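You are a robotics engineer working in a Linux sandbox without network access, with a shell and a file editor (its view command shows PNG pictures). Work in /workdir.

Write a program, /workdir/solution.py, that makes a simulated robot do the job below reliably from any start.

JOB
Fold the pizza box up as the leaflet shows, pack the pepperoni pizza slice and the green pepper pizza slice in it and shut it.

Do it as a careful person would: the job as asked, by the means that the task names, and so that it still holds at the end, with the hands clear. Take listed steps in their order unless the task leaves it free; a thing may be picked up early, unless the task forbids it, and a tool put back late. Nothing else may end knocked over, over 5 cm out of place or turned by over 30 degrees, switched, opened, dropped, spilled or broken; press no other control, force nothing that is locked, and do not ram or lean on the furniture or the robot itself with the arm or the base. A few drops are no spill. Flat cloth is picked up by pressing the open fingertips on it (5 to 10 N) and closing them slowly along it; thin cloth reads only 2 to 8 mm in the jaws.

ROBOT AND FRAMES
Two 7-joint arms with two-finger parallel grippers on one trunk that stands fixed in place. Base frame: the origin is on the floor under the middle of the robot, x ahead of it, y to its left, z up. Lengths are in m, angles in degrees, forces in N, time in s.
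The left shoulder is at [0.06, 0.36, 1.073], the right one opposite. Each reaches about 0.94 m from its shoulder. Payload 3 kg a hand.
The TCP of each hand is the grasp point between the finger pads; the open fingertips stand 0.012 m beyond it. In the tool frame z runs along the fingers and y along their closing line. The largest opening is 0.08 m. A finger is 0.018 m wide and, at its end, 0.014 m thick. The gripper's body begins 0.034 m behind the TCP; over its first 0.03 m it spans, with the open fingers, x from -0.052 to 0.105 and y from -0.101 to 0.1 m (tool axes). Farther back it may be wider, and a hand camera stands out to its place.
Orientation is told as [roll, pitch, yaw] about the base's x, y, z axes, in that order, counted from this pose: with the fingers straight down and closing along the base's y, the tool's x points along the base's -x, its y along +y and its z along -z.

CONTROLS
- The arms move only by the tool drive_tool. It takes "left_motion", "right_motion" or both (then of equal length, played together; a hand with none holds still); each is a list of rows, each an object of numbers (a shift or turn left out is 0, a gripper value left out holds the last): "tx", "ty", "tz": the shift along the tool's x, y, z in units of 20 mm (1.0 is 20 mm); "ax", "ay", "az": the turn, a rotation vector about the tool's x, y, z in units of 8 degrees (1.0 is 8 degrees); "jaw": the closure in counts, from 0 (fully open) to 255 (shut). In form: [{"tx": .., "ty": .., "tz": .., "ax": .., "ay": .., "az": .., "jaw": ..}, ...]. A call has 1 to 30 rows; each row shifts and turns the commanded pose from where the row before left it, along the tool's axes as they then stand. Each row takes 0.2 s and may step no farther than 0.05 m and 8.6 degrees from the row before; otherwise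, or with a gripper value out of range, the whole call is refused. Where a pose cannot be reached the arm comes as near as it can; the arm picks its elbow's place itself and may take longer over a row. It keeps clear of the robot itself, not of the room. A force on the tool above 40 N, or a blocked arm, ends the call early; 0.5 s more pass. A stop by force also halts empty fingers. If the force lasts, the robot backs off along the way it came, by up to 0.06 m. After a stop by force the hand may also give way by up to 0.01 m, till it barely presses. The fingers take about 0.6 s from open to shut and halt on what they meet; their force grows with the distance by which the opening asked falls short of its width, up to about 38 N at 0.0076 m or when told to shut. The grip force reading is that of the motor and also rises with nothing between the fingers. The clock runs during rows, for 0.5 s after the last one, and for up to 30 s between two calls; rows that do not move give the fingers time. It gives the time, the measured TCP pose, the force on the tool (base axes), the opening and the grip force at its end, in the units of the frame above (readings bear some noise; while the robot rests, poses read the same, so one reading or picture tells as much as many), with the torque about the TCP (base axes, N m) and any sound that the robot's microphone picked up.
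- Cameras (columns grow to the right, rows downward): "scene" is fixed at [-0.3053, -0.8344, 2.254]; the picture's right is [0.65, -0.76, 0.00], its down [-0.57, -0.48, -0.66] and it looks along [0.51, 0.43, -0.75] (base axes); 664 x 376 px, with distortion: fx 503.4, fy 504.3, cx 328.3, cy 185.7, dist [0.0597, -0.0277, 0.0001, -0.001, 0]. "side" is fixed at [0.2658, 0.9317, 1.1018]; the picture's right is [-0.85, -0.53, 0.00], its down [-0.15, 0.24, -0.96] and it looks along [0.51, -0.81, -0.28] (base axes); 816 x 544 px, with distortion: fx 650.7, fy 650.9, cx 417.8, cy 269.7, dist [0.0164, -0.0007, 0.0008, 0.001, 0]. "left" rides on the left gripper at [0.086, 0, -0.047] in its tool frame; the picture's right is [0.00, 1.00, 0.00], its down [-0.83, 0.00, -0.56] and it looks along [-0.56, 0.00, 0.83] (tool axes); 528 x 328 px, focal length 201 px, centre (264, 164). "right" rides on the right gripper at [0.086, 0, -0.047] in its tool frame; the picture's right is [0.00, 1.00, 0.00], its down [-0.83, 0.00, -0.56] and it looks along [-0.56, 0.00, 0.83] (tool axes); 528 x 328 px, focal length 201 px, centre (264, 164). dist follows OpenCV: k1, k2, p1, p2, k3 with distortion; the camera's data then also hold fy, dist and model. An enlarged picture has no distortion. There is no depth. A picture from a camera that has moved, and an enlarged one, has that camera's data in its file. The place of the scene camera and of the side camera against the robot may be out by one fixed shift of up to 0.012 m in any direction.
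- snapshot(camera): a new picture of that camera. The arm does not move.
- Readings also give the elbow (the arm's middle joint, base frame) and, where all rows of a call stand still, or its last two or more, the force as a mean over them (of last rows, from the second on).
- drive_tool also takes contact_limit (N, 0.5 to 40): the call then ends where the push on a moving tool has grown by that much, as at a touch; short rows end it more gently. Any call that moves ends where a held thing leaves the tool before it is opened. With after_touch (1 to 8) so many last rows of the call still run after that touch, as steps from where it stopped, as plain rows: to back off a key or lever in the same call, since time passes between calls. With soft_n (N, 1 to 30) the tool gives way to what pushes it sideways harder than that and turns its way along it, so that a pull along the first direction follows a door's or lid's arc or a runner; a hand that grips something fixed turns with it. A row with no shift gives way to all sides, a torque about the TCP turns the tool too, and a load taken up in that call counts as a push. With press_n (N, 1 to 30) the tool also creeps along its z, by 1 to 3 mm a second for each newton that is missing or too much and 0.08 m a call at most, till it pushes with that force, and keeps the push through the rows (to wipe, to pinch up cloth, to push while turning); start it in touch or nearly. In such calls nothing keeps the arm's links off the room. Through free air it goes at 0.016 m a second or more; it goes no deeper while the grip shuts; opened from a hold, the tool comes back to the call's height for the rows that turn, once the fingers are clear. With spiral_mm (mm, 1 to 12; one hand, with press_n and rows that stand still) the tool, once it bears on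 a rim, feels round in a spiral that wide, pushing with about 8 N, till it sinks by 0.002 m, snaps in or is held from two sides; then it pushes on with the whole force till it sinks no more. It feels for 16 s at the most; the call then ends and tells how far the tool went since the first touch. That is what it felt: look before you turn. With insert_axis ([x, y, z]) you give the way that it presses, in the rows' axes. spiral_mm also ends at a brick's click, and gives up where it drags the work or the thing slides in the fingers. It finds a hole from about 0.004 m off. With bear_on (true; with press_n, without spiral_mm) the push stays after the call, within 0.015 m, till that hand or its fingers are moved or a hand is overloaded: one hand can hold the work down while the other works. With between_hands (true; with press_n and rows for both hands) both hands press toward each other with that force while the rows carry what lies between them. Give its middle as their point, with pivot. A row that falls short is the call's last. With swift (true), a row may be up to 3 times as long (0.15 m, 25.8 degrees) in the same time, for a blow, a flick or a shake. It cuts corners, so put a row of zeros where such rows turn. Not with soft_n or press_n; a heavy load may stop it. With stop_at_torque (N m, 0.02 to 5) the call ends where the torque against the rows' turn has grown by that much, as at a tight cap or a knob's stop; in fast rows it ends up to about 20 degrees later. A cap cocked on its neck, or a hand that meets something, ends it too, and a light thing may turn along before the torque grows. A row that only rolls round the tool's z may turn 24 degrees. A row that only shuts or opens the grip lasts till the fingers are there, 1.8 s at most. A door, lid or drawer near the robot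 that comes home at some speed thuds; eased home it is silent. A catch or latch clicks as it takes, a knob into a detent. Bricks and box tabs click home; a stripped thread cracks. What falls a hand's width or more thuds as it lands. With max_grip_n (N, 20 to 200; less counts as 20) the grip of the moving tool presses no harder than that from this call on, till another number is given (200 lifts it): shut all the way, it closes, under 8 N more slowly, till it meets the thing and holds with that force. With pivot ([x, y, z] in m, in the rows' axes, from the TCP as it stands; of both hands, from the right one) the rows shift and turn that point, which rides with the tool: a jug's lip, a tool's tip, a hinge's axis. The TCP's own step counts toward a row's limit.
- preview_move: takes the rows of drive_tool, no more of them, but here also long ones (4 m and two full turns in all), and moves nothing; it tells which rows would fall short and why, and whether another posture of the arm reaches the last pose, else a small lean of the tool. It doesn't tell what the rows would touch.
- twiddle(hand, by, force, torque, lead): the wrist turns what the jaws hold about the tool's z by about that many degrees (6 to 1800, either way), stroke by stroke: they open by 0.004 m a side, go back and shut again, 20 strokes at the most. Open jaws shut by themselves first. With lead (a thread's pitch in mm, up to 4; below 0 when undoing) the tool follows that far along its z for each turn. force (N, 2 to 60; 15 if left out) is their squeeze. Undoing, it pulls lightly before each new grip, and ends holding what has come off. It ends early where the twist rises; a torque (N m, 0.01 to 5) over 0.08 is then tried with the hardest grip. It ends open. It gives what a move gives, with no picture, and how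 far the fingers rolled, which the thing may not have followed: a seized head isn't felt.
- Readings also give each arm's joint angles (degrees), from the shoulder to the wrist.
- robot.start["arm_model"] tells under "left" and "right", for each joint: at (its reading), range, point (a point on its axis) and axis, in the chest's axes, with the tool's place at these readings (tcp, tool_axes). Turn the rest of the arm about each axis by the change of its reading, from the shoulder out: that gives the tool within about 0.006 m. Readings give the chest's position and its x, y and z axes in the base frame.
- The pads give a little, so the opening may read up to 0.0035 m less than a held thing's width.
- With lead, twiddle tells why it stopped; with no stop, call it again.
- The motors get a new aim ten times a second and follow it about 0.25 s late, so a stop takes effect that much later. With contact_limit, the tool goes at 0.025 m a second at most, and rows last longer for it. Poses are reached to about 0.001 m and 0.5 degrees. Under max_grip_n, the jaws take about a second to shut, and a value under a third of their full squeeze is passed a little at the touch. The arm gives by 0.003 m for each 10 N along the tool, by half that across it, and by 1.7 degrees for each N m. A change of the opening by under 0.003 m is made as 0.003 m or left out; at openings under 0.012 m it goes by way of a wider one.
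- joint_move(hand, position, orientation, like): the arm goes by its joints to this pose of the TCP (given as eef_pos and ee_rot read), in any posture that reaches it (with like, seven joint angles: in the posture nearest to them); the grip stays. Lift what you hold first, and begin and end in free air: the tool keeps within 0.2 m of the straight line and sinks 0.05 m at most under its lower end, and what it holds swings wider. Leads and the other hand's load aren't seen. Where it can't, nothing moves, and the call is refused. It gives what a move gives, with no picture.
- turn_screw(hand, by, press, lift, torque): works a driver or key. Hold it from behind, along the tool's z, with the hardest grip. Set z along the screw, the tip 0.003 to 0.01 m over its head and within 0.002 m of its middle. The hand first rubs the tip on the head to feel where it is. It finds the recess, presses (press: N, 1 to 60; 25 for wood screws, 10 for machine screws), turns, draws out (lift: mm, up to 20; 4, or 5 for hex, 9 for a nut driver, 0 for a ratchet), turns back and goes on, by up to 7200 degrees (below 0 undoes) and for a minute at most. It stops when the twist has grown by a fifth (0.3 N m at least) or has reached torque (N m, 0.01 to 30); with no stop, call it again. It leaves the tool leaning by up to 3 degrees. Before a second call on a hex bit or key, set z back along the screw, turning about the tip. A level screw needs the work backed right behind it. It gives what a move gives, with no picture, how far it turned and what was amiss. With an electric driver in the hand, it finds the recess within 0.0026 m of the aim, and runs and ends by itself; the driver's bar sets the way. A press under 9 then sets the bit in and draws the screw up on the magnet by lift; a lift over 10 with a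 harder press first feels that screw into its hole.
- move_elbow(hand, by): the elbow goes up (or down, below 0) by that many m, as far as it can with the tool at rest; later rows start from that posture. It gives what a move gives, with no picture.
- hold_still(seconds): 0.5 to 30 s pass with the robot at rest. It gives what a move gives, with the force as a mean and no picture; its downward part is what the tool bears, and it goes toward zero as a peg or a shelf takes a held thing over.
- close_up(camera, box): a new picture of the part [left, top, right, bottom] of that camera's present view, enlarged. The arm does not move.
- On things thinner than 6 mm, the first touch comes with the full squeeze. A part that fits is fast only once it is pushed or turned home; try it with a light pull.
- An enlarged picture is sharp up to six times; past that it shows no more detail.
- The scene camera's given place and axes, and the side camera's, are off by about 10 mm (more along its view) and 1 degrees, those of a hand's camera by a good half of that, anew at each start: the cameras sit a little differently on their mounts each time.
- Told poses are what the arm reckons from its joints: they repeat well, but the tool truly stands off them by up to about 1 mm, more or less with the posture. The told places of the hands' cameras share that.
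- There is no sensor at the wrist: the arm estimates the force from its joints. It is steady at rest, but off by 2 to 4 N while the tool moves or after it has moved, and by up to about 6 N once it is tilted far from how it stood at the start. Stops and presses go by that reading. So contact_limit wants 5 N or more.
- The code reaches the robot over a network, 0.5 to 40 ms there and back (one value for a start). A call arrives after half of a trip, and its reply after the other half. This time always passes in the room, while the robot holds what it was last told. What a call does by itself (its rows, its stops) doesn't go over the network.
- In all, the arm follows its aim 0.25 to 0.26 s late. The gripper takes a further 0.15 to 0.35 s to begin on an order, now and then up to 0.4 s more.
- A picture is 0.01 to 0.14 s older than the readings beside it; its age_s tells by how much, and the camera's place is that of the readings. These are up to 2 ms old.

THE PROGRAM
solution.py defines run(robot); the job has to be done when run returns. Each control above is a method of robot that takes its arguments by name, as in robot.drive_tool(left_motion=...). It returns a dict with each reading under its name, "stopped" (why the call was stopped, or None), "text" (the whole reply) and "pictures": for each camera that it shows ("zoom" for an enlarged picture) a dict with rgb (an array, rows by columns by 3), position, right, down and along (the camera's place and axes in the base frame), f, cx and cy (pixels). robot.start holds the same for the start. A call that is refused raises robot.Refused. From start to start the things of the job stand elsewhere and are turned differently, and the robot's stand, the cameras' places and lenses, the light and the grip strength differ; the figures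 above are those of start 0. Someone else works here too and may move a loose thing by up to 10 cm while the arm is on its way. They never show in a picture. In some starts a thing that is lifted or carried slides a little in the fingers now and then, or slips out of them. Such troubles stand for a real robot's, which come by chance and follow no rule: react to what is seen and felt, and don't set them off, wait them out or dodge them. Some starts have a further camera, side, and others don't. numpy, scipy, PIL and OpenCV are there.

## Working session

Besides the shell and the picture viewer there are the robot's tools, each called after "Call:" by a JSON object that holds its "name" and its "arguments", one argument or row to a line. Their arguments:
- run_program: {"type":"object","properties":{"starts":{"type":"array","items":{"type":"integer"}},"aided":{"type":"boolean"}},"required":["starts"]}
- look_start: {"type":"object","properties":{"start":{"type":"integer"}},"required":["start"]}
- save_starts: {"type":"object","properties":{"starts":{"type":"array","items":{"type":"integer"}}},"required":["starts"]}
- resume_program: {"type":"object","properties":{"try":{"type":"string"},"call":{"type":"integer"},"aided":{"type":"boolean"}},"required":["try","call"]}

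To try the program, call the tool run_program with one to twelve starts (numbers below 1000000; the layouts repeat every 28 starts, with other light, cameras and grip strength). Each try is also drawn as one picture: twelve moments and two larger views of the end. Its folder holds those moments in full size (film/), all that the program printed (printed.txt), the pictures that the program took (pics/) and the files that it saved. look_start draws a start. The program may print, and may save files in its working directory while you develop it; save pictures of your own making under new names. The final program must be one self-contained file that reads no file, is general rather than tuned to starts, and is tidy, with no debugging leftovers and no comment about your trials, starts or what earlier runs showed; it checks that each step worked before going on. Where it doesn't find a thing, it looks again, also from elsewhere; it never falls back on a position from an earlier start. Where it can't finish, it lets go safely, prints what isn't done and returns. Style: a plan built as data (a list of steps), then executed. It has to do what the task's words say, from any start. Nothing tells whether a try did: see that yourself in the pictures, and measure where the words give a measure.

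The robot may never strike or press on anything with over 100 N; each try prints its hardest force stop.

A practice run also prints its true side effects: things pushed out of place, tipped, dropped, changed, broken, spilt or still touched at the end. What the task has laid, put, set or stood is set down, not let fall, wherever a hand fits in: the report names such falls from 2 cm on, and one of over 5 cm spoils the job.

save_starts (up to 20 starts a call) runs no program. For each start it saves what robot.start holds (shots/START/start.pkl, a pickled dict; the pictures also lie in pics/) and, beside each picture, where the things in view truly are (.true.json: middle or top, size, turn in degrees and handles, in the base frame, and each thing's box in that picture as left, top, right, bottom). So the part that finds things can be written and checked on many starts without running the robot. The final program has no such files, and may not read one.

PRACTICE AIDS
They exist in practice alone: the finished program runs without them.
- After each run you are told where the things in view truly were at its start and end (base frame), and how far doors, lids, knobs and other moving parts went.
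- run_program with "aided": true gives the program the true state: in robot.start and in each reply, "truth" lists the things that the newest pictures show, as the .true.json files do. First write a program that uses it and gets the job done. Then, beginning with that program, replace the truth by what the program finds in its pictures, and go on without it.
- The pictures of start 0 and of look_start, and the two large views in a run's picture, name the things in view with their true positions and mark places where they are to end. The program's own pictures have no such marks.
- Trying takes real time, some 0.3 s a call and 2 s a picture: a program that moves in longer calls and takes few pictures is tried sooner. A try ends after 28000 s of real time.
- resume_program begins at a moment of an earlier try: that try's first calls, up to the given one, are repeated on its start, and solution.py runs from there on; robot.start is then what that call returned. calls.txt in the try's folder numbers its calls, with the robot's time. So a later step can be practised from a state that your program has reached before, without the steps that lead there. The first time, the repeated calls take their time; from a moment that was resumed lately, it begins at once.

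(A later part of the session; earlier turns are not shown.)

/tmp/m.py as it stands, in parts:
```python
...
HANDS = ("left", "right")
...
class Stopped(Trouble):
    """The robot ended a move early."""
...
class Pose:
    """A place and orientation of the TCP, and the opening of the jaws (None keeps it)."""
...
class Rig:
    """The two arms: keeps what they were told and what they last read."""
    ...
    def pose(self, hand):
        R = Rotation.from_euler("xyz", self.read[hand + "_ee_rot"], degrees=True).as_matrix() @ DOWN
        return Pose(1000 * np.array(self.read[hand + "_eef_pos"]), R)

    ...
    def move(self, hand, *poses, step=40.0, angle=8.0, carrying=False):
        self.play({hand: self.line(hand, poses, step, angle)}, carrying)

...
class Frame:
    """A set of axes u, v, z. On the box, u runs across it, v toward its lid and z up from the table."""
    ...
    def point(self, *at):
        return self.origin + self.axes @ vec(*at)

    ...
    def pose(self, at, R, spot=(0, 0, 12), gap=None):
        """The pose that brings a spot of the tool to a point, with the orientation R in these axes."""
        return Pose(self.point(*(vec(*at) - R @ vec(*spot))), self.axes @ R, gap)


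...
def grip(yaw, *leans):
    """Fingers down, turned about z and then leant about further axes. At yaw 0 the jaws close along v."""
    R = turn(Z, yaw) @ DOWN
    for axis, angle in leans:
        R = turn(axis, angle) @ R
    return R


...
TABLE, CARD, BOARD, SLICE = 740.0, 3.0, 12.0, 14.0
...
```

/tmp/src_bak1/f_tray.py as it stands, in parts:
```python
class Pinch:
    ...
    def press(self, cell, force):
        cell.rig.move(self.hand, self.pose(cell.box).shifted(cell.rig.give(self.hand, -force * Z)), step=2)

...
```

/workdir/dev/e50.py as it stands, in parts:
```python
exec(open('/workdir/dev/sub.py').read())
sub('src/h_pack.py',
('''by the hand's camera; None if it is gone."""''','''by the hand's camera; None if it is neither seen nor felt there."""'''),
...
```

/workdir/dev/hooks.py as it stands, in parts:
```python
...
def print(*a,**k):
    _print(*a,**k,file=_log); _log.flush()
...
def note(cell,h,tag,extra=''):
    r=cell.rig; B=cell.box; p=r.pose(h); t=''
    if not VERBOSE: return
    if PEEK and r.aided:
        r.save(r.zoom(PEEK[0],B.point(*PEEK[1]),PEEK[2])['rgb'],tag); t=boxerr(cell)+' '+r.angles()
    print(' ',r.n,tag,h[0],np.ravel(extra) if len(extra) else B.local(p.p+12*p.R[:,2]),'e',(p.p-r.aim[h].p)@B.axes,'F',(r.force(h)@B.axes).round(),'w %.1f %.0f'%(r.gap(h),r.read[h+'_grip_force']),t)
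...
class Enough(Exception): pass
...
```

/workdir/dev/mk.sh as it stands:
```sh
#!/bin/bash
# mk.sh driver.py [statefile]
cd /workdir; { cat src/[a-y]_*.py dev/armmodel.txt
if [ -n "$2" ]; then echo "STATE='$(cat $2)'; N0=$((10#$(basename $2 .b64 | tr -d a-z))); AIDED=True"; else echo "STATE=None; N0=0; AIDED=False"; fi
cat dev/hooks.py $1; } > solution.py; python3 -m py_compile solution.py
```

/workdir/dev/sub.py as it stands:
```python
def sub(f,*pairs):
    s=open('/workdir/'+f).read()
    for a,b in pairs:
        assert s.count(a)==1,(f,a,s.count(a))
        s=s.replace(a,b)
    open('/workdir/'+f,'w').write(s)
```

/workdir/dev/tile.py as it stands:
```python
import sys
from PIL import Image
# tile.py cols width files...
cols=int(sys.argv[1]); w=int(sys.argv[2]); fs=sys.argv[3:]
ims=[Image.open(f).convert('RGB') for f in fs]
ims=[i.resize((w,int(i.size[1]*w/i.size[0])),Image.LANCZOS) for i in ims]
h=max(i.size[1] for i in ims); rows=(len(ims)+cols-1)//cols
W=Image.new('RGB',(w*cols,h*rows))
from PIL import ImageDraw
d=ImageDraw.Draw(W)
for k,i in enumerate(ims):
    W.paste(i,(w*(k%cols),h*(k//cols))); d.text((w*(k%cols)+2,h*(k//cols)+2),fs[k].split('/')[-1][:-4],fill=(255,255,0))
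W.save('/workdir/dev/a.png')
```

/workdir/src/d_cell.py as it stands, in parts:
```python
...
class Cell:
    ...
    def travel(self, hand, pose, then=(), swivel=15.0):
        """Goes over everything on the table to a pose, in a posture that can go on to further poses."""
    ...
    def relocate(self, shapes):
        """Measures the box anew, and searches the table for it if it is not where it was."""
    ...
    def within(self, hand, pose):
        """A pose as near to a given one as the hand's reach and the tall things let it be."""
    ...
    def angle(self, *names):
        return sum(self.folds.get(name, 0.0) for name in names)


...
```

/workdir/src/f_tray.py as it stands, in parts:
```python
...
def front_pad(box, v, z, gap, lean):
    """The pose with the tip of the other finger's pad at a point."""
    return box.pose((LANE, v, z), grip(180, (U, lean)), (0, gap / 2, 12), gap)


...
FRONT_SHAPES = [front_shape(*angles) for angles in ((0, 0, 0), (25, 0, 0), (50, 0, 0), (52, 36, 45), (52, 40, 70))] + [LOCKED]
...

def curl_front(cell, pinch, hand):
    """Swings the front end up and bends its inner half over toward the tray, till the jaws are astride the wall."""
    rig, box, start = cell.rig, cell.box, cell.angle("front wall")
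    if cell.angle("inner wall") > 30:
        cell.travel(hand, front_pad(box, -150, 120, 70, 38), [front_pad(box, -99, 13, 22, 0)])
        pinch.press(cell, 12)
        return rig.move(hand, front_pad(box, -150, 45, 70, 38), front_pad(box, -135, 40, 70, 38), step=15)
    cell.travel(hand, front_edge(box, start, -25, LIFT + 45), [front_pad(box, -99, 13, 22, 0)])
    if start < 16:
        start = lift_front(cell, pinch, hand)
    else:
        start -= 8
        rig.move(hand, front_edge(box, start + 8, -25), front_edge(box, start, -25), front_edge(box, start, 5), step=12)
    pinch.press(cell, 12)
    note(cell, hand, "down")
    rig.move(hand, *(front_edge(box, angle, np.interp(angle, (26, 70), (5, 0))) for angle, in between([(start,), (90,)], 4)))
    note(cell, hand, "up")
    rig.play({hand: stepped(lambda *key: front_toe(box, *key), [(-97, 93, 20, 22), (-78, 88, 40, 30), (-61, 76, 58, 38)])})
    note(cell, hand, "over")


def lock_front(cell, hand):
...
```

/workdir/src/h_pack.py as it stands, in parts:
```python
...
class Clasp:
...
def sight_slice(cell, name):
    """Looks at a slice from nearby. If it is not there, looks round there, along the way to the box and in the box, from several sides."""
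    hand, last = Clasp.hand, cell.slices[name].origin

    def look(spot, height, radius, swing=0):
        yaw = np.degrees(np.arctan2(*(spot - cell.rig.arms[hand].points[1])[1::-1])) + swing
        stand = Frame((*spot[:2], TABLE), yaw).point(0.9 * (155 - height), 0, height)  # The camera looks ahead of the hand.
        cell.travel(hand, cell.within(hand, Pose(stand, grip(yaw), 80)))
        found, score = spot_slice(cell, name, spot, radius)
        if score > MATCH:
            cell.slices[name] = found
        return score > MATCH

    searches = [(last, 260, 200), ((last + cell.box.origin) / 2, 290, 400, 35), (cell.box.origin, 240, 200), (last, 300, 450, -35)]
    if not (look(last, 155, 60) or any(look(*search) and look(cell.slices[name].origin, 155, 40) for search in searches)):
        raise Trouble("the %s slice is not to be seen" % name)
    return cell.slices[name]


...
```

Call:
{"name": "resume_program", "arguments": {
  "try": "130_start1009",
  "call": 239,
  "aided": true
}}

```text
start 1009: the program ran to its end; ended at 530 s after 15 calls; force stops 0; side effects: pizza box front is still touched; pizza box inner is still touched; picture: runs/132_start1009/film.png
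truly, at the start (base frame, m): pizza box middle [0.642, 0.086, 0.741], turned -3.0 degrees; pepperoni pizza slice middle [0.617, -0.292, 0.761], turned -115.0 degrees; pizza box inside top [0.642, 0.088, 0.743], turned -3.0 degrees; green pepper pizza slice middle [0.758, -0.368, 0.761], turned -120.0 degrees; serving board middle [0.688, -0.33, 0.746], turned -118.0 degrees; pizza box left side middle [0.526, 0.092, 0.741], turned to 0.0 degrees (shut 90.0, open 0.0); pizza box left front ear middle [0.521, -0.03, 0.741], turned to -0.0 degrees (shut 90.0, open 0.0); pizza box left back ear middle [0.532, 0.212, 0.741], turned to 0.0 degrees (shut 90.0, open 0.0); pizza box inner wall middle [0.633, -0.089, 0.741], turned to 0.0 degrees (shut 90.0, open 0.0); pizza box wall top middle [0.635, -0.062, 0.741], turned to -0.0 degrees (shut 90.0, open 0.0); pizza box front wall middle [0.636, -0.034, 0.741], turned to -0.0 degrees (shut 90.0, open 0.0); pizza box back wall middle [0.648, 0.207, 0.741], turned to -0.0 degrees (shut 90.0, open 0.0)
truly, at the end (base frame, m): pizza box middle [0.651, 0.089, 0.741], turned -2.0 degrees; pepperoni pizza slice middle [0.617, -0.292, 0.761], turned -115.0 degrees; pizza box inside top [0.651, 0.09, 0.743], turned -2.0 degrees; green pepper pizza slice middle [0.758, -0.368, 0.761], turned -120.0 degrees; pizza box left front ear middle [0.584, -0.002, 0.767], turned to 89.5 degrees (shut 90.0, open 0.0); pizza box inner wall middle [0.647, 0.005, 0.769], turned to 92.1 degrees (shut 90.0, open 0.0); pizza box front wall middle [0.646, -0.008, 0.766], turned to 88.6 degrees (shut 90.0, open 0.0); pizza box wall top middle [0.647, -0.006, 0.791], turned to 71.8 degrees (shut 90.0, open 0.0); pizza box left side middle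 [0.558, 0.093, 0.766], turned to 87.9 degrees (shut 90.0, open 0.0); pizza box right front ear middle [0.71, -0.007, 0.767], turned to 89.5 degrees (shut 90.0, open 0.0); pizza box right side middle [0.743, 0.085, 0.766], turned to 87.9 degrees (shut 90.0, open 0.0); pizza box left back ear middle [0.588, 0.194, 0.766], turned to 68.9 degrees (shut 90.0, open 0.0); pizza box back wall middle [0.656, 0.209, 0.742], turned to 0.0 degrees (shut 90.0, open 0.0); pizza box right back ear middle [0.72, 0.182, 0.766], turned to 83.4 degrees (shut 90.0, open 0.0); pizza box lid middle [0.661, 0.325, 0.741], turned to -0.0 degrees (shut 90.0, open 0.0); pizza box left lid wing middle [0.555, 0.332, 0.742], turned to 0.0 degrees (shut 90.0, open 0.0)
truly, parts that move: pizza box left side turns from 90 (shut) to 0 (open) degrees: 0 at the start, 0 to 89.9 on the way, 87.9 at the end; pizza box left front ear turns from 90 (shut) to 0 (open) degrees: -0 at the start, -0 to 100 on the way, 89.5 at the end; pizza box left back ear turns from 90 (shut) to 0 (open) degrees: 0 at the start, 0 to 85 on the way, 68.9 at the end; pizza box inner wall turns from 90 (shut) to 0 (open) degrees: 0 at the start, 0 to 92.1 on the way, 92.1 at the end; pizza box wall top turns from 90 (shut) to 0 (open) degrees: -0 at the start, -0 to 72.2 on the way, 71.8 at the end; pizza box front wall turns from 90 (shut) to 0 (open) degrees: -0 at the start, -0 to 90.9 on the way, 88.6 at the end; pizza box back wall turns from 90 (shut) to 0 (open) degrees: -0 at the start, -0.4 to 0.2 on the way, 0 at the end; pizza box right front ear turns from 90 (shut) to 0 (open) degrees: 85 at the start, 85 to 96.5 on the way, 89.5 at the end
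```

```bash
cd /workdir && cut -c1-210 runs/132_start1009/log.txt; ls runs/132_start1009/v*; python3 dev/tile.py 4 400 $(ls runs/132_start1009/v*.png | head -8); grep -n "def rows" -A30 src/a_base.py | cut -c1-180
```

```text
39
  241 at30 r [-49.5 -79.4  32.8] e [0.5 2.3 8.8] F [-4.  0. 19.] w 34.7 5 err [-1.4 -2.7 -0.4] fwall=88 innerwall=66 Lfear=90 Lside=89 Rfear=91 Rside=86 walltop=65
STOP 243 drive_tool stopped in row 3 (right hand): the held thing left the tool; [(array([-0., -0.,  4.]), 28.8)]
  247 k30 30.0 r [-50.  -84.6  19.5] e [-0.  -0.7 -0.5] F [-0.  1.  3.] w 30.4 2 err [-1.1  0.1 -0.4] fwall=88 innerwall=77 Lfear=89 Lside=88 Rfear=89 Rside=88 walltop=72
  250 k33 26.0 r [-49.7 -85.8  16.8] e [0.3 0.1 0.3] F [-0.  3.  4.] w 27.1 2 err [-1.3  0.1 -0.1] fwall=88 innerwall=83 Lfear=89 Lside=88 Rfear=89 Rside=88 walltop=72
  253 k36 22.0 r [-49.9 -88.3  12.8] e [ 0.2 -0.4 -0.2] F [1. 0. 4.] w 21.4 2 err [-1.9  0.3 -0.3] fwall=89 innerwall=92 Lfear=90 Lside=88 Rfear=90 Rside=88 walltop=72
runs/132_start1009/v241_at30.png
runs/132_start1009/v242_r.png
runs/132_start1009/v247_k3030.0.png
runs/132_start1009/v248_r.png
runs/132_start1009/v250_k3326.0.png
runs/132_start1009/v251_r.png
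runs/132_start1009/v253_k3622.0.png
runs/132_start1009/v254_r.png
165:    def rows(self, hand, poses):
166-        last, rows = self.aim[hand], []
167-        for pose in poses:
168-            shift = last.R.T @ (pose.p - last.p) / 20
169-            twist = np.degrees(Rotation.from_matrix(last.R.T @ pose.R).as_rotvec()) / 8
170-            row = {k: round(float(x), 5) for k, x in zip(("tx", "ty", "tz", "ax", "ay", "az"), (*shift, *twist))}
171-            if pose.gap is not None:
172-                row["jaw"] = float(np.clip(255 * (1 - pose.gap / 80), 0, 255))
173-            rows.append(row)
174-            last = pose
175-        return rows
176-
177-    def line(self, hand, poses, step=40.0, angle=8.0):
178-        """The rows' poses from the hand's present aim through the given poses."""
179-        out = [self.aim[hand]]
180-        for pose in poses:
181-            out += out[-1].towards(pose, step, angle)
182-        return out[1:]
183-
184-    def play(self, paths, carrying=False):
185-        """Plays one path of poses for each given hand. Card that springs out of the jaws ends it only if it is being carried."""
186-        n = max(map(len, paths.values()))
187-        paths = {h: path + [path[-1]] * (n - len(path)) for h, path in paths.items()}
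188-        parts = {h: path[:30] for h, path in paths.items()}
189-        reply = self.call("drive_tool", **{h + "_motion": self.rows(h, part) for h, part in parts.items()})
190-        self.aim.update({h: part[-1] for h, part in parts.items()})
191-        if "held thing" in (reply["stopped"] or "") and self.patience > 0 and not carrying:
192-            row = min(int(re.search(r"row (\d+)", reply["stopped"]).group(1)), n - 1)
193-            rest = {h: paths[h][row:] if h in paths else [self.aim[h].shifted(0)] for h in HANDS}
194-            self.aim, self.patience = {h: self.pose(h) for h in HANDS}, self.patience - 1
195-            self.play({h: self.line(h, path[:1], 10, 4) for h, path in rest.items()})
```

View /workdir/dev/a.png

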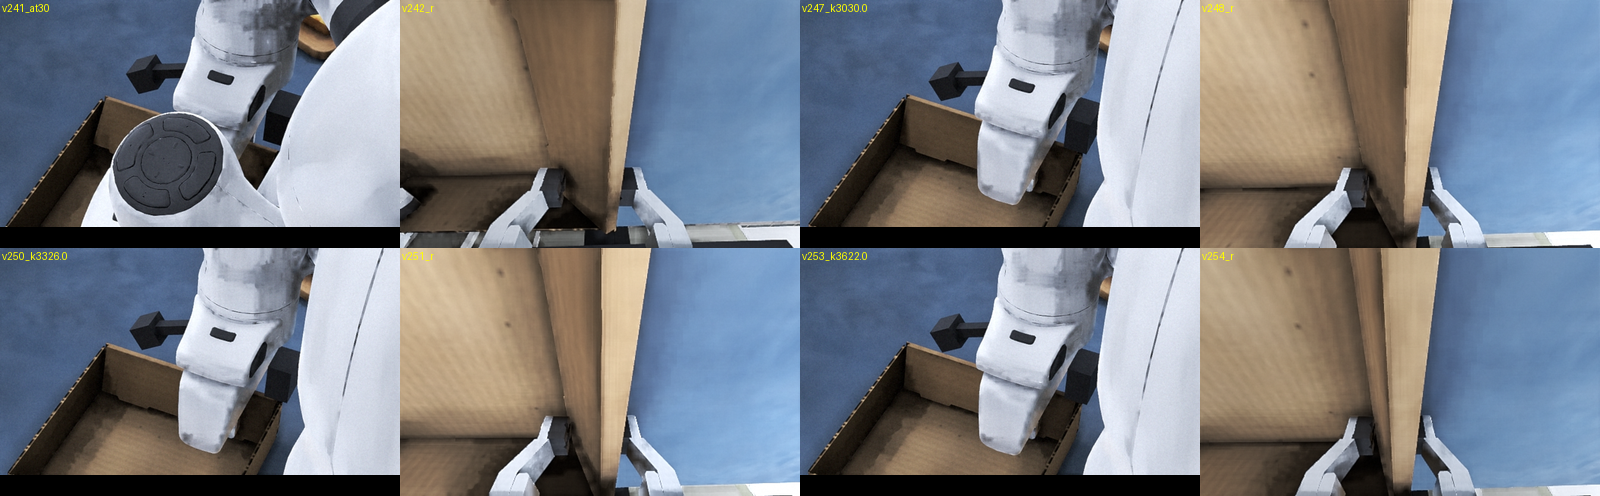

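```bash
cd /workdir && cat > dev/y05.py <<'E'
_begin=begin
def begin(cell,step):
    global VERBOSE,PEEK
    VERBOSE='roll' in step.words; PEEK=('scene',(0,-100,40),130)
    if 'raise' in step.words: raise Enough()
    _begin(cell,step)
_execute=execute
def execute(cell,plan):
    cell.relocate(FRONT_SHAPES); return _execute(cell,plan)
E
dev/mk.sh dev/y05.py runs/130_start1009/state253.b64
```

```text
(no output)
```

Call:
{"name": "resume_program", "arguments": {
  "try": "130_start1009",
  "call": 253,
  "aided": true
}}

```text
start 1009: the program ran to its end; ended at 1081 s after 322 calls; force stops 3, the hardest at 43 N; side effects: none; picture: runs/133_start1009/film.png
truly, at the start (base frame, m): pizza box middle [0.642, 0.086, 0.741], turned -3.0 degrees; pepperoni pizza slice middle [0.617, -0.292, 0.761], turned -115.0 degrees; pizza box inside top [0.642, 0.088, 0.743], turned -3.0 degrees; green pepper pizza slice middle [0.758, -0.368, 0.761], turned -120.0 degrees; serving board middle [0.688, -0.33, 0.746], turned -118.0 degrees; pizza box left side middle [0.526, 0.092, 0.741], turned to 0.0 degrees (shut 90.0, open 0.0); pizza box left front ear middle [0.521, -0.03, 0.741], turned to -0.0 degrees (shut 90.0, open 0.0); pizza box left back ear middle [0.532, 0.212, 0.741], turned to 0.0 degrees (shut 90.0, open 0.0); pizza box inner wall middle [0.633, -0.089, 0.741], turned to 0.0 degrees (shut 90.0, open 0.0); pizza box wall top middle [0.635, -0.062, 0.741], turned to -0.0 degrees (shut 90.0, open 0.0); pizza box front wall middle [0.636, -0.034, 0.741], turned to -0.0 degrees (shut 90.0, open 0.0); pizza box back wall middle [0.648, 0.207, 0.741], turned to -0.0 degrees (shut 90.0, open 0.0)
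truly, at the end (base frame, m): pizza box middle [0.622, 0.153, 0.742], turned 3.0 degrees; pepperoni pizza slice middle [0.617, -0.292, 0.761], turned -115.0 degrees; pizza box inside top [0.622, 0.155, 0.743], turned 3.0 degrees; green pepper pizza slice middle [0.758, -0.368, 0.761], turned -120.0 degrees; pizza box left lid wing middle [0.505, 0.387, 0.742], turned to 0.4 degrees (shut 90.0, open 0.0); pizza box lid flap middle [0.605, 0.5, 0.741], turned to -0.0 degrees (shut 90.0, open 0.0); pizza box lid middle [0.611, 0.389, 0.741], turned to 0.0 degrees (shut 90.0, open 0.0); pizza box left back ear middle [0.55, 0.245, 0.769], turned to 84.6 degrees (shut 90.0, open 0.0)
truly, parts that move: pizza box left side turns from 90 (shut) to 0 (open) degrees: 0 at the start, 0 to 91.1 on the way, 82.3 at the end; pizza box left front ear turns from 90 (shut) to 0 (open) degrees: -0 at the start, -0 to 98.7 on the way, 87.3 at the end; pizza box left back ear turns from 90 (shut) to 0 (open) degrees: 0 at the start, 0 to 84.9 on the way, 84.6 at the end; pizza box inner wall turns from 90 (shut) to 0 (open) degrees: 0 at the start, 0 to 106.6 on the way, 62.8 at the end; pizza box wall top turns from 90 (shut) to 0 (open) degrees: -0 at the start, -0.6 to 73.3 on the way, 13 at the end; pizza box front wall turns from 90 (shut) to 0 (open) degrees: -0 at the start, -0 to 89.5 on the way, 52 at the end; pizza box back wall turns from 90 (shut) to 0 (open) degrees: -0 at the start, -0.1 to 3.1 on the way, -0 at the end; pizza box right front ear turns from 90 (shut) to 0 (open) degrees: 90.6 at the start, 80.6 to 111.7 on the way, 85 at the end
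```

```bash
cd /workdir && cut -c1-210 runs/133_start1009/log.txt | sed -e 's/Lbear=[0-9]* //g; s/Rbear=[0-9]* //g' | head -30; r=runs/130_start1023/pics; python3 dev/tile.py 3 528 $(ls $r/*right.png | tail -5)
```

```text
MERIT [ 89.  89.  80. 111. 122. 239. 215.  89.]
LOOK 255 l [647.  89.  -3.] moved 2.2 err [-0.5  2.1 -0. ] [248   0] fwall=49 innerwall=47 Lfear=86 Lside=84 Rfear=86 Rside=78 walltop=40 | fwall=52 innerwall=47 Lfear=87 Lside=82 Rbe
STATE 255 roll the front wall over the ears and lock it
LOOK 258 l [647.  88.  -3.] moved 1.6 err [-1.   0.9  0.1] [76  1] fwall=49 innerwall=47 Lfear=86 Lside=83 Rfear=86 Rside=82 walltop=40 | fwall=52 innerwall=47 Lfear=87 Lside=82 Rbear
STOP 265 drive_tool stopped in row 30 (right hand): the force on the tool passed [(array([ 0., -2.,  4.]), 50.4)]
Could not roll the front wall over the ears and lock it: stopped in row 30 (right hand): the force on the tool passed its limit at 40 N (the readings are from after the stop); the commanded pose is now the meas
STATE 278 roll the front wall over the ears and lock it
MERIT [219. 219.  75. 112. 126. 252. 212.  81.]
LOOK 280 l [647.  89.  -2.] moved 2.0 err [ 0.2  2.1 -0.1] [261   0] fwall=48 innerwall=46 Lfear=86 Lside=85 Rfear=86 Rside=82 walltop=31 | fwall=52 innerwall=47 Lfear=87 Lside=82 Rbe
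STATE 280 roll the front wall over the ears and lock it
LOOK 283 l [646.  88.  -2.] moved 1.3 err [-0.9  1.5 -0. ] [74  1] fwall=48 innerwall=46 Lfear=86 Lside=84 Rfear=86 Rside=82 walltop=31 | fwall=52 innerwall=47 Lfear=87 Lside=82 Rbear
STOP 290 drive_tool stopped in row 30 (right hand): the force on the tool passed [(array([-2., -0.,  6.]), 49.7)]
Could not roll the front wall over the ears and lock it: stopped in row 30 (right hand): the force on the tool passed its limit at 43 N (the readings are from after the stop); the commanded pose is now the meas
STATE 303 roll the front wall over the ears and lock it
MERIT [ 84.  94. 119. 114. 124. 210.  63.  77.]
LOOK 305 l [645.  88.  -2.] moved 0.9 err [-0.1  1.2  0. ] [221   0] fwall=49 innerwall=38 Lfear=86 Lside=85 Rfear=86 Rside=82 walltop=26 | fwall=52 innerwall=47 Lfear=87 Lside=82 Rbe
STATE 305 roll the front wall over the ears and lock it
SLIDE [645.1  87.6  -2.3] -> [636.7 108.4  -0.9] [628.4 129.2   0.6] [620. 150.   2.] right -1 -90
JOINT 307 right 7 [   7.   75.   72.   60.  -68.   82. -205.]
LOOK 309 r [646.  85.  -2.] moved 2.5 err [ 0.4 -1.   0.1] [76  1] fwall=49 innerwall=38 Lfear=86 Lside=82 Rfear=86 Rside=82 walltop=26 | fwall=52 innerwall=47 Lfear=87 Lside=82 Rbear
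LOOK 321 r [622. 150.   2.] moved 2.2 err [ 1.1 -0.6  0.2] [77  0] fwall=49 innerwall=38 Lfear=86 Lside=81 Rfear=86 Rside=83 walltop=26 | fwall=52 innerwall=47 Lfear=87 Lside=82 Rbear
LOOK 326 l [620. 152.   2.] moved 2.2 err [0.1 1.1 0.1] [77  1] fwall=49 innerwall=38 Lfear=86 Lside=81 Rfear=86 Rside=82 walltop=26 | fwall=52 innerwall=47 Lfear=87 Lside=82 Rbear=84
  336 rolled r [-49.2 -89.9  16.4] e [ 0.8 -1.8  3.4] F [-2. -8. 10.] w 33.8 17 err [-0.9  0.1 -0.2] fwall=75 innerwall=90 Lfear=89 Lside=90 Rfear=86 Rside=81 walltop=9
  340 (-91, 23, 12) r [-48.4 -93.5  15.5] e [ 1.6 -4.2  0.9] F [-0. -9.  4.] w 32.4 20 err [-1.4 -1.4 -0.2] fwall=59 innerwall=91 Lfear=88 Lside=90 Rfear=85 Rside=81 walltop=12
  342 (-93, 24, 24) r [-47.8 -94.4  16.5] e [ 2.2 -4.7  0.3] F [  1. -12.   3.] w 32.9 20 err [-1.5 -2.8 -0.5] fwall=50 innerwall=92 Lfear=87 Lside=90 Rfear=85 Rside=81 walltop=9
  344 (-93, 22, 10) r [-49.  -95.9  13.6] e [ 1.  -4.3 -0. ] F [ 3. -9.  2.] w 30.1 19 err [-1.1 -2.5 -0.4] fwall=56 innerwall=98 Lfear=88 Lside=90 Rfear=85 Rside=81 walltop=10
  346 (-93, 21, 0) r [-49.3 -95.5  12.9] e [ 0.7 -2.5  0.4] F [ 2. -5.  3.] w 29.2 17 err [-0.8 -2.1 -0.2] fwall=63 innerwall=100 Lfear=88 Lside=90 Rfear=92 Rside=82 walltop=10
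  348 (-93, 17, -4) r [-49.1 -96.9  10. ] e [ 0.9 -3.2  1.5] F [ 0. -9.  8.] w 27.1 17 err [-0.8 -2.1 -0.2] fwall=64 innerwall=103 Lfear=88 Lside=90 Rfear=93 Rside=86 walltop=13
  354 (-93, 7.5, -8) r [-46.9 -92.2   6.8] e [3.1 1.8 7.7] F [ 2.  1. 15.] w 27.4 21 err [-1.9 -3.8 -0.7] fwall=69 innerwall=98 Lfear=88 Lside=90 Rfear=89 Rside=88 walltop=20
  356 (-93, 7.5, 8) r [-46.8 -93.9   5.9] e [ 3.2 -2.1  6.8] F [ 1. -5. 14.] w 27.1 21 err [-1.9 -3.6 -0.7] fwall=53 innerwall=93 Lfear=87 Lside=90 Rfear=86 Rside=88 walltop=27
```

View /workdir/dev/a.png

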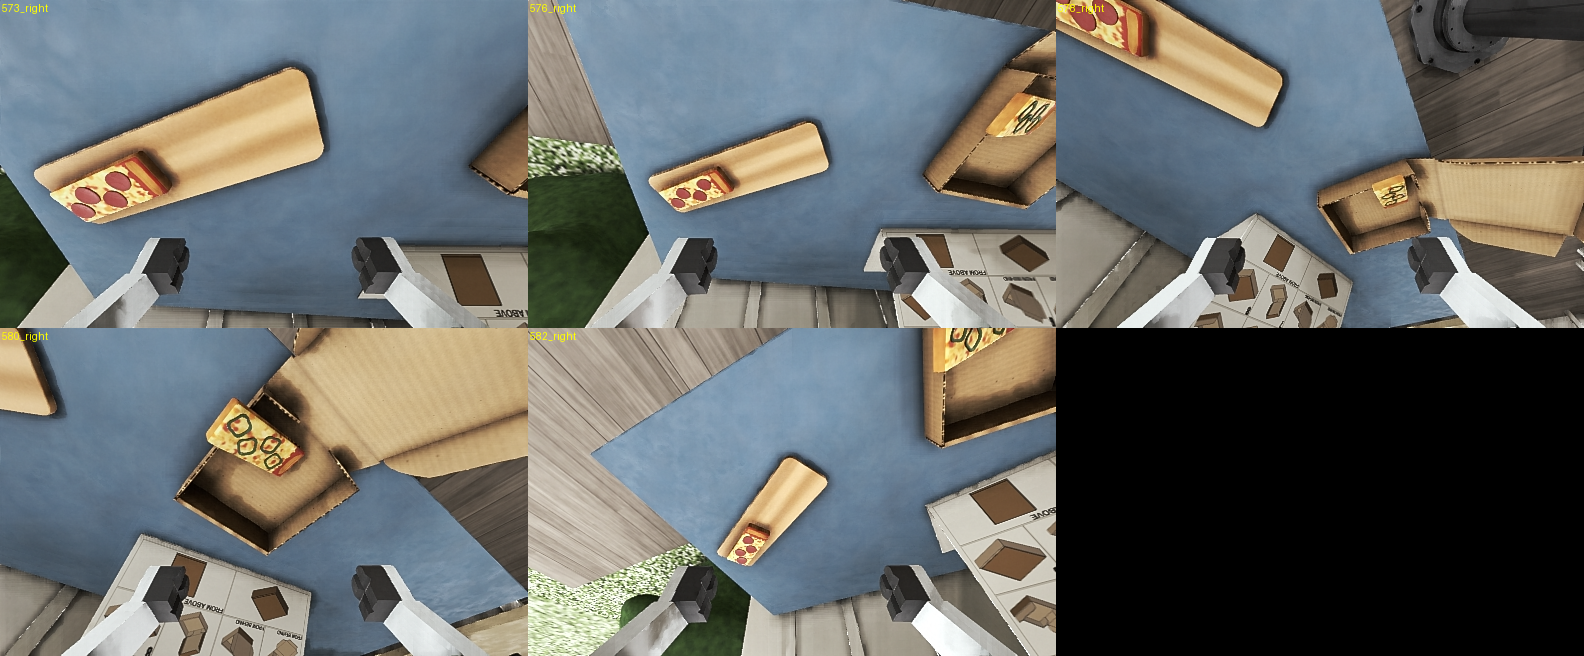

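```bash
cd /workdir && python3 - <<'E'
exec(open('/workdir/dev/sub.py').read())
sub('src/f_tray.py',
('''    """Swings the front end up and bends its inner half over toward the tray, till the jaws are astride the wall."""
    rig, box, start = cell.rig, cell.box, cell.angle("front wall")
    if cell.angle("inner wall") > 30:
        cell.travel(hand, front_pad(box, -150, 120, 70, 38), [front_pad(box, -99, 13, 22, 0)])
        pinch.press(cell, 12)
        return rig.move(hand, front_pad(box, -150, 45, 70, 38), front_pad(box, -135, 40, 70, 38), step=15)
''','''    """Swings the front end up and bends its inner half over toward the tray, unless that is bent already. Gives where the pad then is."""
    rig, box, start = cell.rig, cell.box, cell.angle("front wall")
    if cell.angle("inner wall") > 30:
        cell.travel(hand, front_pad(box, -165, 120, 42, 38), [front_pad(box, -99, 13, 22, 0)])
        pinch.press(cell, 12)
        rig.move(hand, front_pad(box, -165, 38, 42, 38), step=15)
        return -165, 38, 42, 38
'''),
('''    note(cell, hand, "over")
''','''    note(cell, hand, "over")
    return -118, 32, 58, 38
'''),
('''    curl_front(cell, pinch, hand)
    keys = [(-118, 32, 58, 38), (-98, 38''','''    curled = curl_front(cell, pinch, hand)
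    keys = [curled, (-98, 38'''))
sub('src/h_pack.py',
('''    def look(spot, height, radius, swing=0):''','''    def look(spot, height, radius, back=0, swing=0):'''),
('''        stand = Frame((*spot[:2], TABLE), yaw).point(0.9 * (155 - height), 0, height)  # The camera looks ahead of the hand.
        cell.travel(hand, cell.within(hand, Pose(stand, grip(yaw), 80)))
''','''        cell.travel(hand, cell.within(hand, Pose(Frame((*spot[:2], TABLE), yaw).point(-back, 0, height), grip(yaw), 80)))
'''),
('''    searches = [(last, 260, 200), ((last + cell.box.origin) / 2, 290, 400, 35), (cell.box.origin, 240, 200), (last, 300, 450, -35)]
''','''    box = cell.box.origin
    searches = [(last, 260, 200, 95), ((last + box) / 2, 290, 400, 120, 35), (box, 240, 200), (box, 240, 200, 30, 55), (last, 300, 450, 130, -35)]
'''))
E
cat >> dev/y05.py <<'E'
GOES=3
_play=Rig.play
CELL=[]
def play(s,paths,*o):
    if CELL and list(paths)==['right'] and len(paths['right'])>25:
        p=paths['right']; c=CELL.pop()
        for k in range(0,len(p),6):
            _play(s,{'right':p[k:k+6]},*o); note(c,'right','k%d'%k)
    else: _play(s,paths,*o)
Rig.play=play
_curl=curl_front
def curl_front(cell,*a):
    r=_curl(cell,*a); CELL[:]=[cell]; return r
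E
dev/mk.sh dev/y05.py runs/130_start1009/state253.b64
```

```text
(no output)
```

Call:
{"name": "resume_program", "arguments": {
  "try": "130_start1009",
  "call": 253,
  "aided": true
}}

```text
start 1009: the program ran to its end; ended at 630 s after 64 calls; force stops 0; side effects: none; picture: runs/134_start1009/film.png
truly, at the start (base frame, m): pizza box middle [0.642, 0.086, 0.741], turned -3.0 degrees; pepperoni pizza slice middle [0.617, -0.292, 0.761], turned -115.0 degrees; pizza box inside top [0.642, 0.088, 0.743], turned -3.0 degrees; green pepper pizza slice middle [0.758, -0.368, 0.761], turned -120.0 degrees; serving board middle [0.688, -0.33, 0.746], turned -118.0 degrees; pizza box left side middle [0.526, 0.092, 0.741], turned to 0.0 degrees (shut 90.0, open 0.0); pizza box left front ear middle [0.521, -0.03, 0.741], turned to -0.0 degrees (shut 90.0, open 0.0); pizza box left back ear middle [0.532, 0.212, 0.741], turned to 0.0 degrees (shut 90.0, open 0.0); pizza box inner wall middle [0.633, -0.089, 0.741], turned to 0.0 degrees (shut 90.0, open 0.0); pizza box wall top middle [0.635, -0.062, 0.741], turned to -0.0 degrees (shut 90.0, open 0.0); pizza box front wall middle [0.636, -0.034, 0.741], turned to -0.0 degrees (shut 90.0, open 0.0); pizza box back wall middle [0.648, 0.207, 0.741], turned to -0.0 degrees (shut 90.0, open 0.0)
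truly, at the end (base frame, m): pizza box middle [0.648, 0.088, 0.742], turned -2.0 degrees; pepperoni pizza slice middle [0.617, -0.292, 0.761], turned -115.0 degrees; pizza box inside top [0.648, 0.09, 0.743], turned -2.0 degrees; green pepper pizza slice middle [0.758, -0.368, 0.761], turned -120.0 degrees; pizza box wall top middle [0.644, -0.005, 0.79], turned to 79.8 degrees (shut 90.0, open 0.0); pizza box inner wall middle [0.645, -0.002, 0.767], turned to 99.2 degrees (shut 90.0, open 0.0); pizza box front wall middle [0.644, -0.009, 0.766], turned to 89.5 degrees (shut 90.0, open 0.0); pizza box left front ear middle [0.582, -0.003, 0.766], turned to 89.6 degrees (shut 90.0, open 0.0); pizza box right front ear middle [0.707, -0.008, 0.766], turned to 89.6 degrees (shut 90.0, open 0.0); pizza box left side middle [0.557, 0.092, 0.766], turned to 89.7 degrees (shut 90.0, open 0.0); pizza box right side middle [0.74, 0.084, 0.766], turned to 88.9 degrees (shut 90.0, open 0.0); pizza box left back ear middle [0.588, 0.186, 0.766], turned to 84.8 degrees (shut 90.0, open 0.0); pizza box right back ear middle [0.717, 0.181, 0.766], turned to 83.7 degrees (shut 90.0, open 0.0); pizza box back wall middle [0.653, 0.209, 0.742], turned to -0.0 degrees (shut 90.0, open 0.0); pizza box lid middle [0.658, 0.324, 0.741], turned to 0.0 degrees (shut 90.0, open 0.0); pizza box left lid wing middle [0.553, 0.332, 0.742], turned to 0.4 degrees (shut 90.0, open 0.0)
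truly, parts that move: pizza box left side turns from 90 (shut) to 0 (open) degrees: 0 at the start, 0 to 89.8 on the way, 89.7 at the end; pizza box left front ear turns from 90 (shut) to 0 (open) degrees: -0 at the start, -0 to 90.8 on the way, 89.6 at the end; pizza box left back ear turns from 90 (shut) to 0 (open) degrees: 0 at the start, 0 to 84.9 on the way, 84.8 at the end; pizza box inner wall turns from 90 (shut) to 0 (open) degrees: 0 at the start, 0 to 119.6 on the way, 99.2 at the end; pizza box wall top turns from 90 (shut) to 0 (open) degrees: -0 at the start, -0 to 81 on the way, 79.8 at the end; pizza box front wall turns from 90 (shut) to 0 (open) degrees: -0 at the start, -0 to 90.5 on the way, 89.5 at the end; pizza box back wall turns from 90 (shut) to 0 (open) degrees: -0 at the start, -0 to 0.3 on the way, -0 at the end; pizza box left lid wing turns from 90 (shut) to 0 (open) degrees: 0.4 at the start, 0.4 to 0.4 on the way, 0.4 at the end
```

```bash
cd /workdir && cut -c1-210 runs/134_start1009/log.txt | sed -e 's/Lbear=[0-9]* //g; s/Rbear=[0-9]* //g' | head -24
```

```text
MERIT [ 91.  90.  78. 109. 125. 242. 220.  94.]
LOOK 255 l [647.  89.  -3.] moved 2.2 err [-0.4  2.  -0. ] [250   0] fwall=49 innerwall=47 Lfear=86 Lside=84 Rfear=86 Rside=78 walltop=39 | fwall=52 innerwall=47 Lfear=87 Lside=82 Rbe
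STATE 255 roll the front wall over the ears and lock it
LOOK 258 l [647.  88.  -3.] moved 1.1 err [-0.6  1.1  0. ] [81  1] fwall=49 innerwall=47 Lfear=86 Lside=83 Rfear=86 Rside=82 walltop=39 | fwall=52 innerwall=47 Lfear=87 Lside=82 Rbear
  267 k0 r [ -50.4 -121.3   50.8] e [-0.4  0.3 -0.1] F [0. 3. 2.] w 41.9 0 err [-0.4  0.9 -0.1] fwall=59 innerwall=48 Lfear=88 Lside=90 Rfear=85 Rside=83 walltop=37
  269 k6 r [-49.7 -95.2  51.1] e [ 0.3 -0.3  0.2] F [2. 0. 2.] w 42.1 0 err [-0.4  0.9 -0.1] fwall=71 innerwall=52 Lfear=88 Lside=90 Rfear=86 Rside=82 walltop=41
  271 k12 r [-50.4 -79.7  47.4] e [-0.3 -0.3 -0.4] F [ 1. -2.  0.] w 42.3 1 err [-0.4  0.1  0. ] fwall=90 innerwall=50 Lfear=90 Lside=90 Rfear=94 Rside=82 walltop=39
  273 k18 r [-50.4 -77.   42.3] e [-0.3  0.2  1.5] F [-0. -1.  4.] w 42.1 1 err [-0.4 -0.1 -0.1] fwall=90 innerwall=66 Lfear=90 Lside=90 Rfear=94 Rside=83 walltop=41
  275 k24 r [-49.5 -78.7  32.2] e [0.5 0.8 4.2] F [-0. -0.  8.] w 38.4 1 err [-0.4 -0.1 -0.1] fwall=90 innerwall=86 Lfear=91 Lside=90 Rfear=93 Rside=84 walltop=42
STOP 276 drive_tool stopped in row 6 (right hand): the held thing left the tool; [(array([0., 2., 0.]), 31.1)]
  279 k30 r [-48.6 -84.2  22.3] e [ 1.3 -0.2  2.3] F [0. 0. 5.] w 29.4 1 err [-1.  -0.1 -0.3] fwall=89 innerwall=89 Lfear=90 Lside=90 Rfear=91 Rside=87 walltop=59
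  281 k36 r [-48.7 -88.2  15.3] e [ 1.2 -0.2  2.3] F [ 1. -1.  6.] w 20.7 2 err [-1.  -0.1 -0.3] fwall=89 innerwall=96 Lfear=90 Lside=90 Rfear=90 Rside=88 walltop=68
  282 rolled r [-48.7 -88.2  15.3] e [ 1.2 -0.2  2.3] F [ 1. -1.  6.] w 20.7 2 err [-1.  -0.1 -0.3] fwall=89 innerwall=96 Lfear=90 Lside=90 Rfear=90 Rside=88 walltop=68
  286 (-91, 23, 12) r [-49.5 -90.6  14.4] e [ 0.5 -1.1 -0.2] F [-1. -3.  3.] w 12.0 21 err [-0.9 -1.1 -0.3] fwall=90 innerwall=117 Lfear=90 Lside=90 Rfear=90 Rside=88 walltop=62
  288 (-93, 24, 24) r [-49.1 -88.9  16.4] e [0.9 0.9 0.3] F [0. 6. 2.] w 16.3 21 err [-1.1 -1.2 -0.3] fwall=90 innerwall=120 Lfear=90 Lside=90 Rfear=90 Rside=88 walltop=60
  290 (-93, 22, 10) r [-49. -91.  15.] e [1.  0.7 1.4] F [-3.  4.  6.] w 11.5 21 err [-1.1 -1.2 -0.3] fwall=90 innerwall=117 Lfear=90 Lside=90 Rfear=90 Rside=88 walltop=63
  292 (-93, 21, 0) r [-48.9 -92.5  14.3] e [1.1 0.5 1.8] F [-3.  2.  6.] w 9.0 21 err [-1.1 -1.2 -0.3] fwall=90 innerwall=116 Lfear=90 Lside=90 Rfear=90 Rside=88 walltop=64
  294 (-93, 17, -4) r [-48.9 -93.   13.9] e [1.1 0.5 5.4] F [-3. -0. 13.] w 9.7 20 err [-1.1 -1.  -0.4] fwall=90 innerwall=115 Lfear=90 Lside=90 Rfear=90 Rside=88 walltop=65
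  300 (-93, 7.5, -8) r [-47.7 -93.5   7.3] e [2.2 0.4 8.2] F [-1. -3. 18.] w 10.6 21 err [-1.5 -1.8 -0.6] fwall=90 innerwall=105 Lfear=90 Lside=90 Rfear=90 Rside=89 walltop=75
  302 (-93, 7.5, 8) r [-47.4 -91.4   6.9] e [2.5 0.6 7.8] F [-3.  2. 19.] w 10.8 21 err [-1.5 -1.8 -0.6] fwall=90 innerwall=107 Lfear=90 Lside=90 Rfear=90 Rside=88 walltop=73
SOUND 303 heard: click, click
  304 (-93, 7.5, -8) r [-47.5 -93.5   6.7] e [2.4 0.5 7.6] F [-3. -1. 18.] w 10.6 21 err [-1.5 -1.8 -0.6] fwall=90 innerwall=100 Lfear=90 Lside=90 Rfear=90 Rside=89 walltop=81
LOOK 317 r [648.  88.  -2.] moved 2.6 err [ 0.3 -0.3  0.3] [172   0] fwall=89 innerwall=100 Lfear=90 Lside=90 Rfear=90 Rside=90 walltop=80 | fwall=90 innerwall=99 Lfear=90 Lside=90 Rb
ENOUGH
```

```bash
cd /workdir && cat > dev/y07.py <<'E'
import inspect as _insp
RNG=None; NOW=[None]; HIT=set(); SEED=1
RATE={'fold up':700,'fold in':900,'roll':200,'raise':350,'bend':700,'swing':250,'shut':200}
_begin=begin
def begin(cell,step):
    global RNG
    RNG=RNG or np.random.default_rng(SEED+int(abs(cell.rig.pose('left').p[0]*100)))
    NOW[:]=[step.words,cell]; _begin(cell,step)
_play=Rig.play
def play(s,paths,*o):
    w=NOW[0]; rate=next((v for k,v in RATE.items() if w and w.startswith(k)),None)
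    names=[f.function for f in _insp.stack(0)[1:9]]
    if rate and w not in HIT and not {'retreat','travel','relocate','arrange'}&set(names):
        n=max(map(len,paths.values()))
        for k in range(1,n):
            if min(p[min(k,len(p)-1)].p[2] for p in paths.values())<TABLE+230 and RNG.random()<1/rate:
                HIT.add(w); _play(s,{h:p[:k] for h,p in paths.items()},*o)
                f=next(f for f in _insp.stack(0)[1:] if f.function not in('move','shift','jaws','play','touch'))
                print('INJECT',s.n,f.function,f.lineno,'%d/%d'%(k,n)); s.aim={h:s.pose(h) for h in HANDS}
                raise Stopped('injected')
    return _play(s,paths,*o)
Rig.play=play
E
dev/mk.sh dev/y07.py
```

```text
(no output)
```

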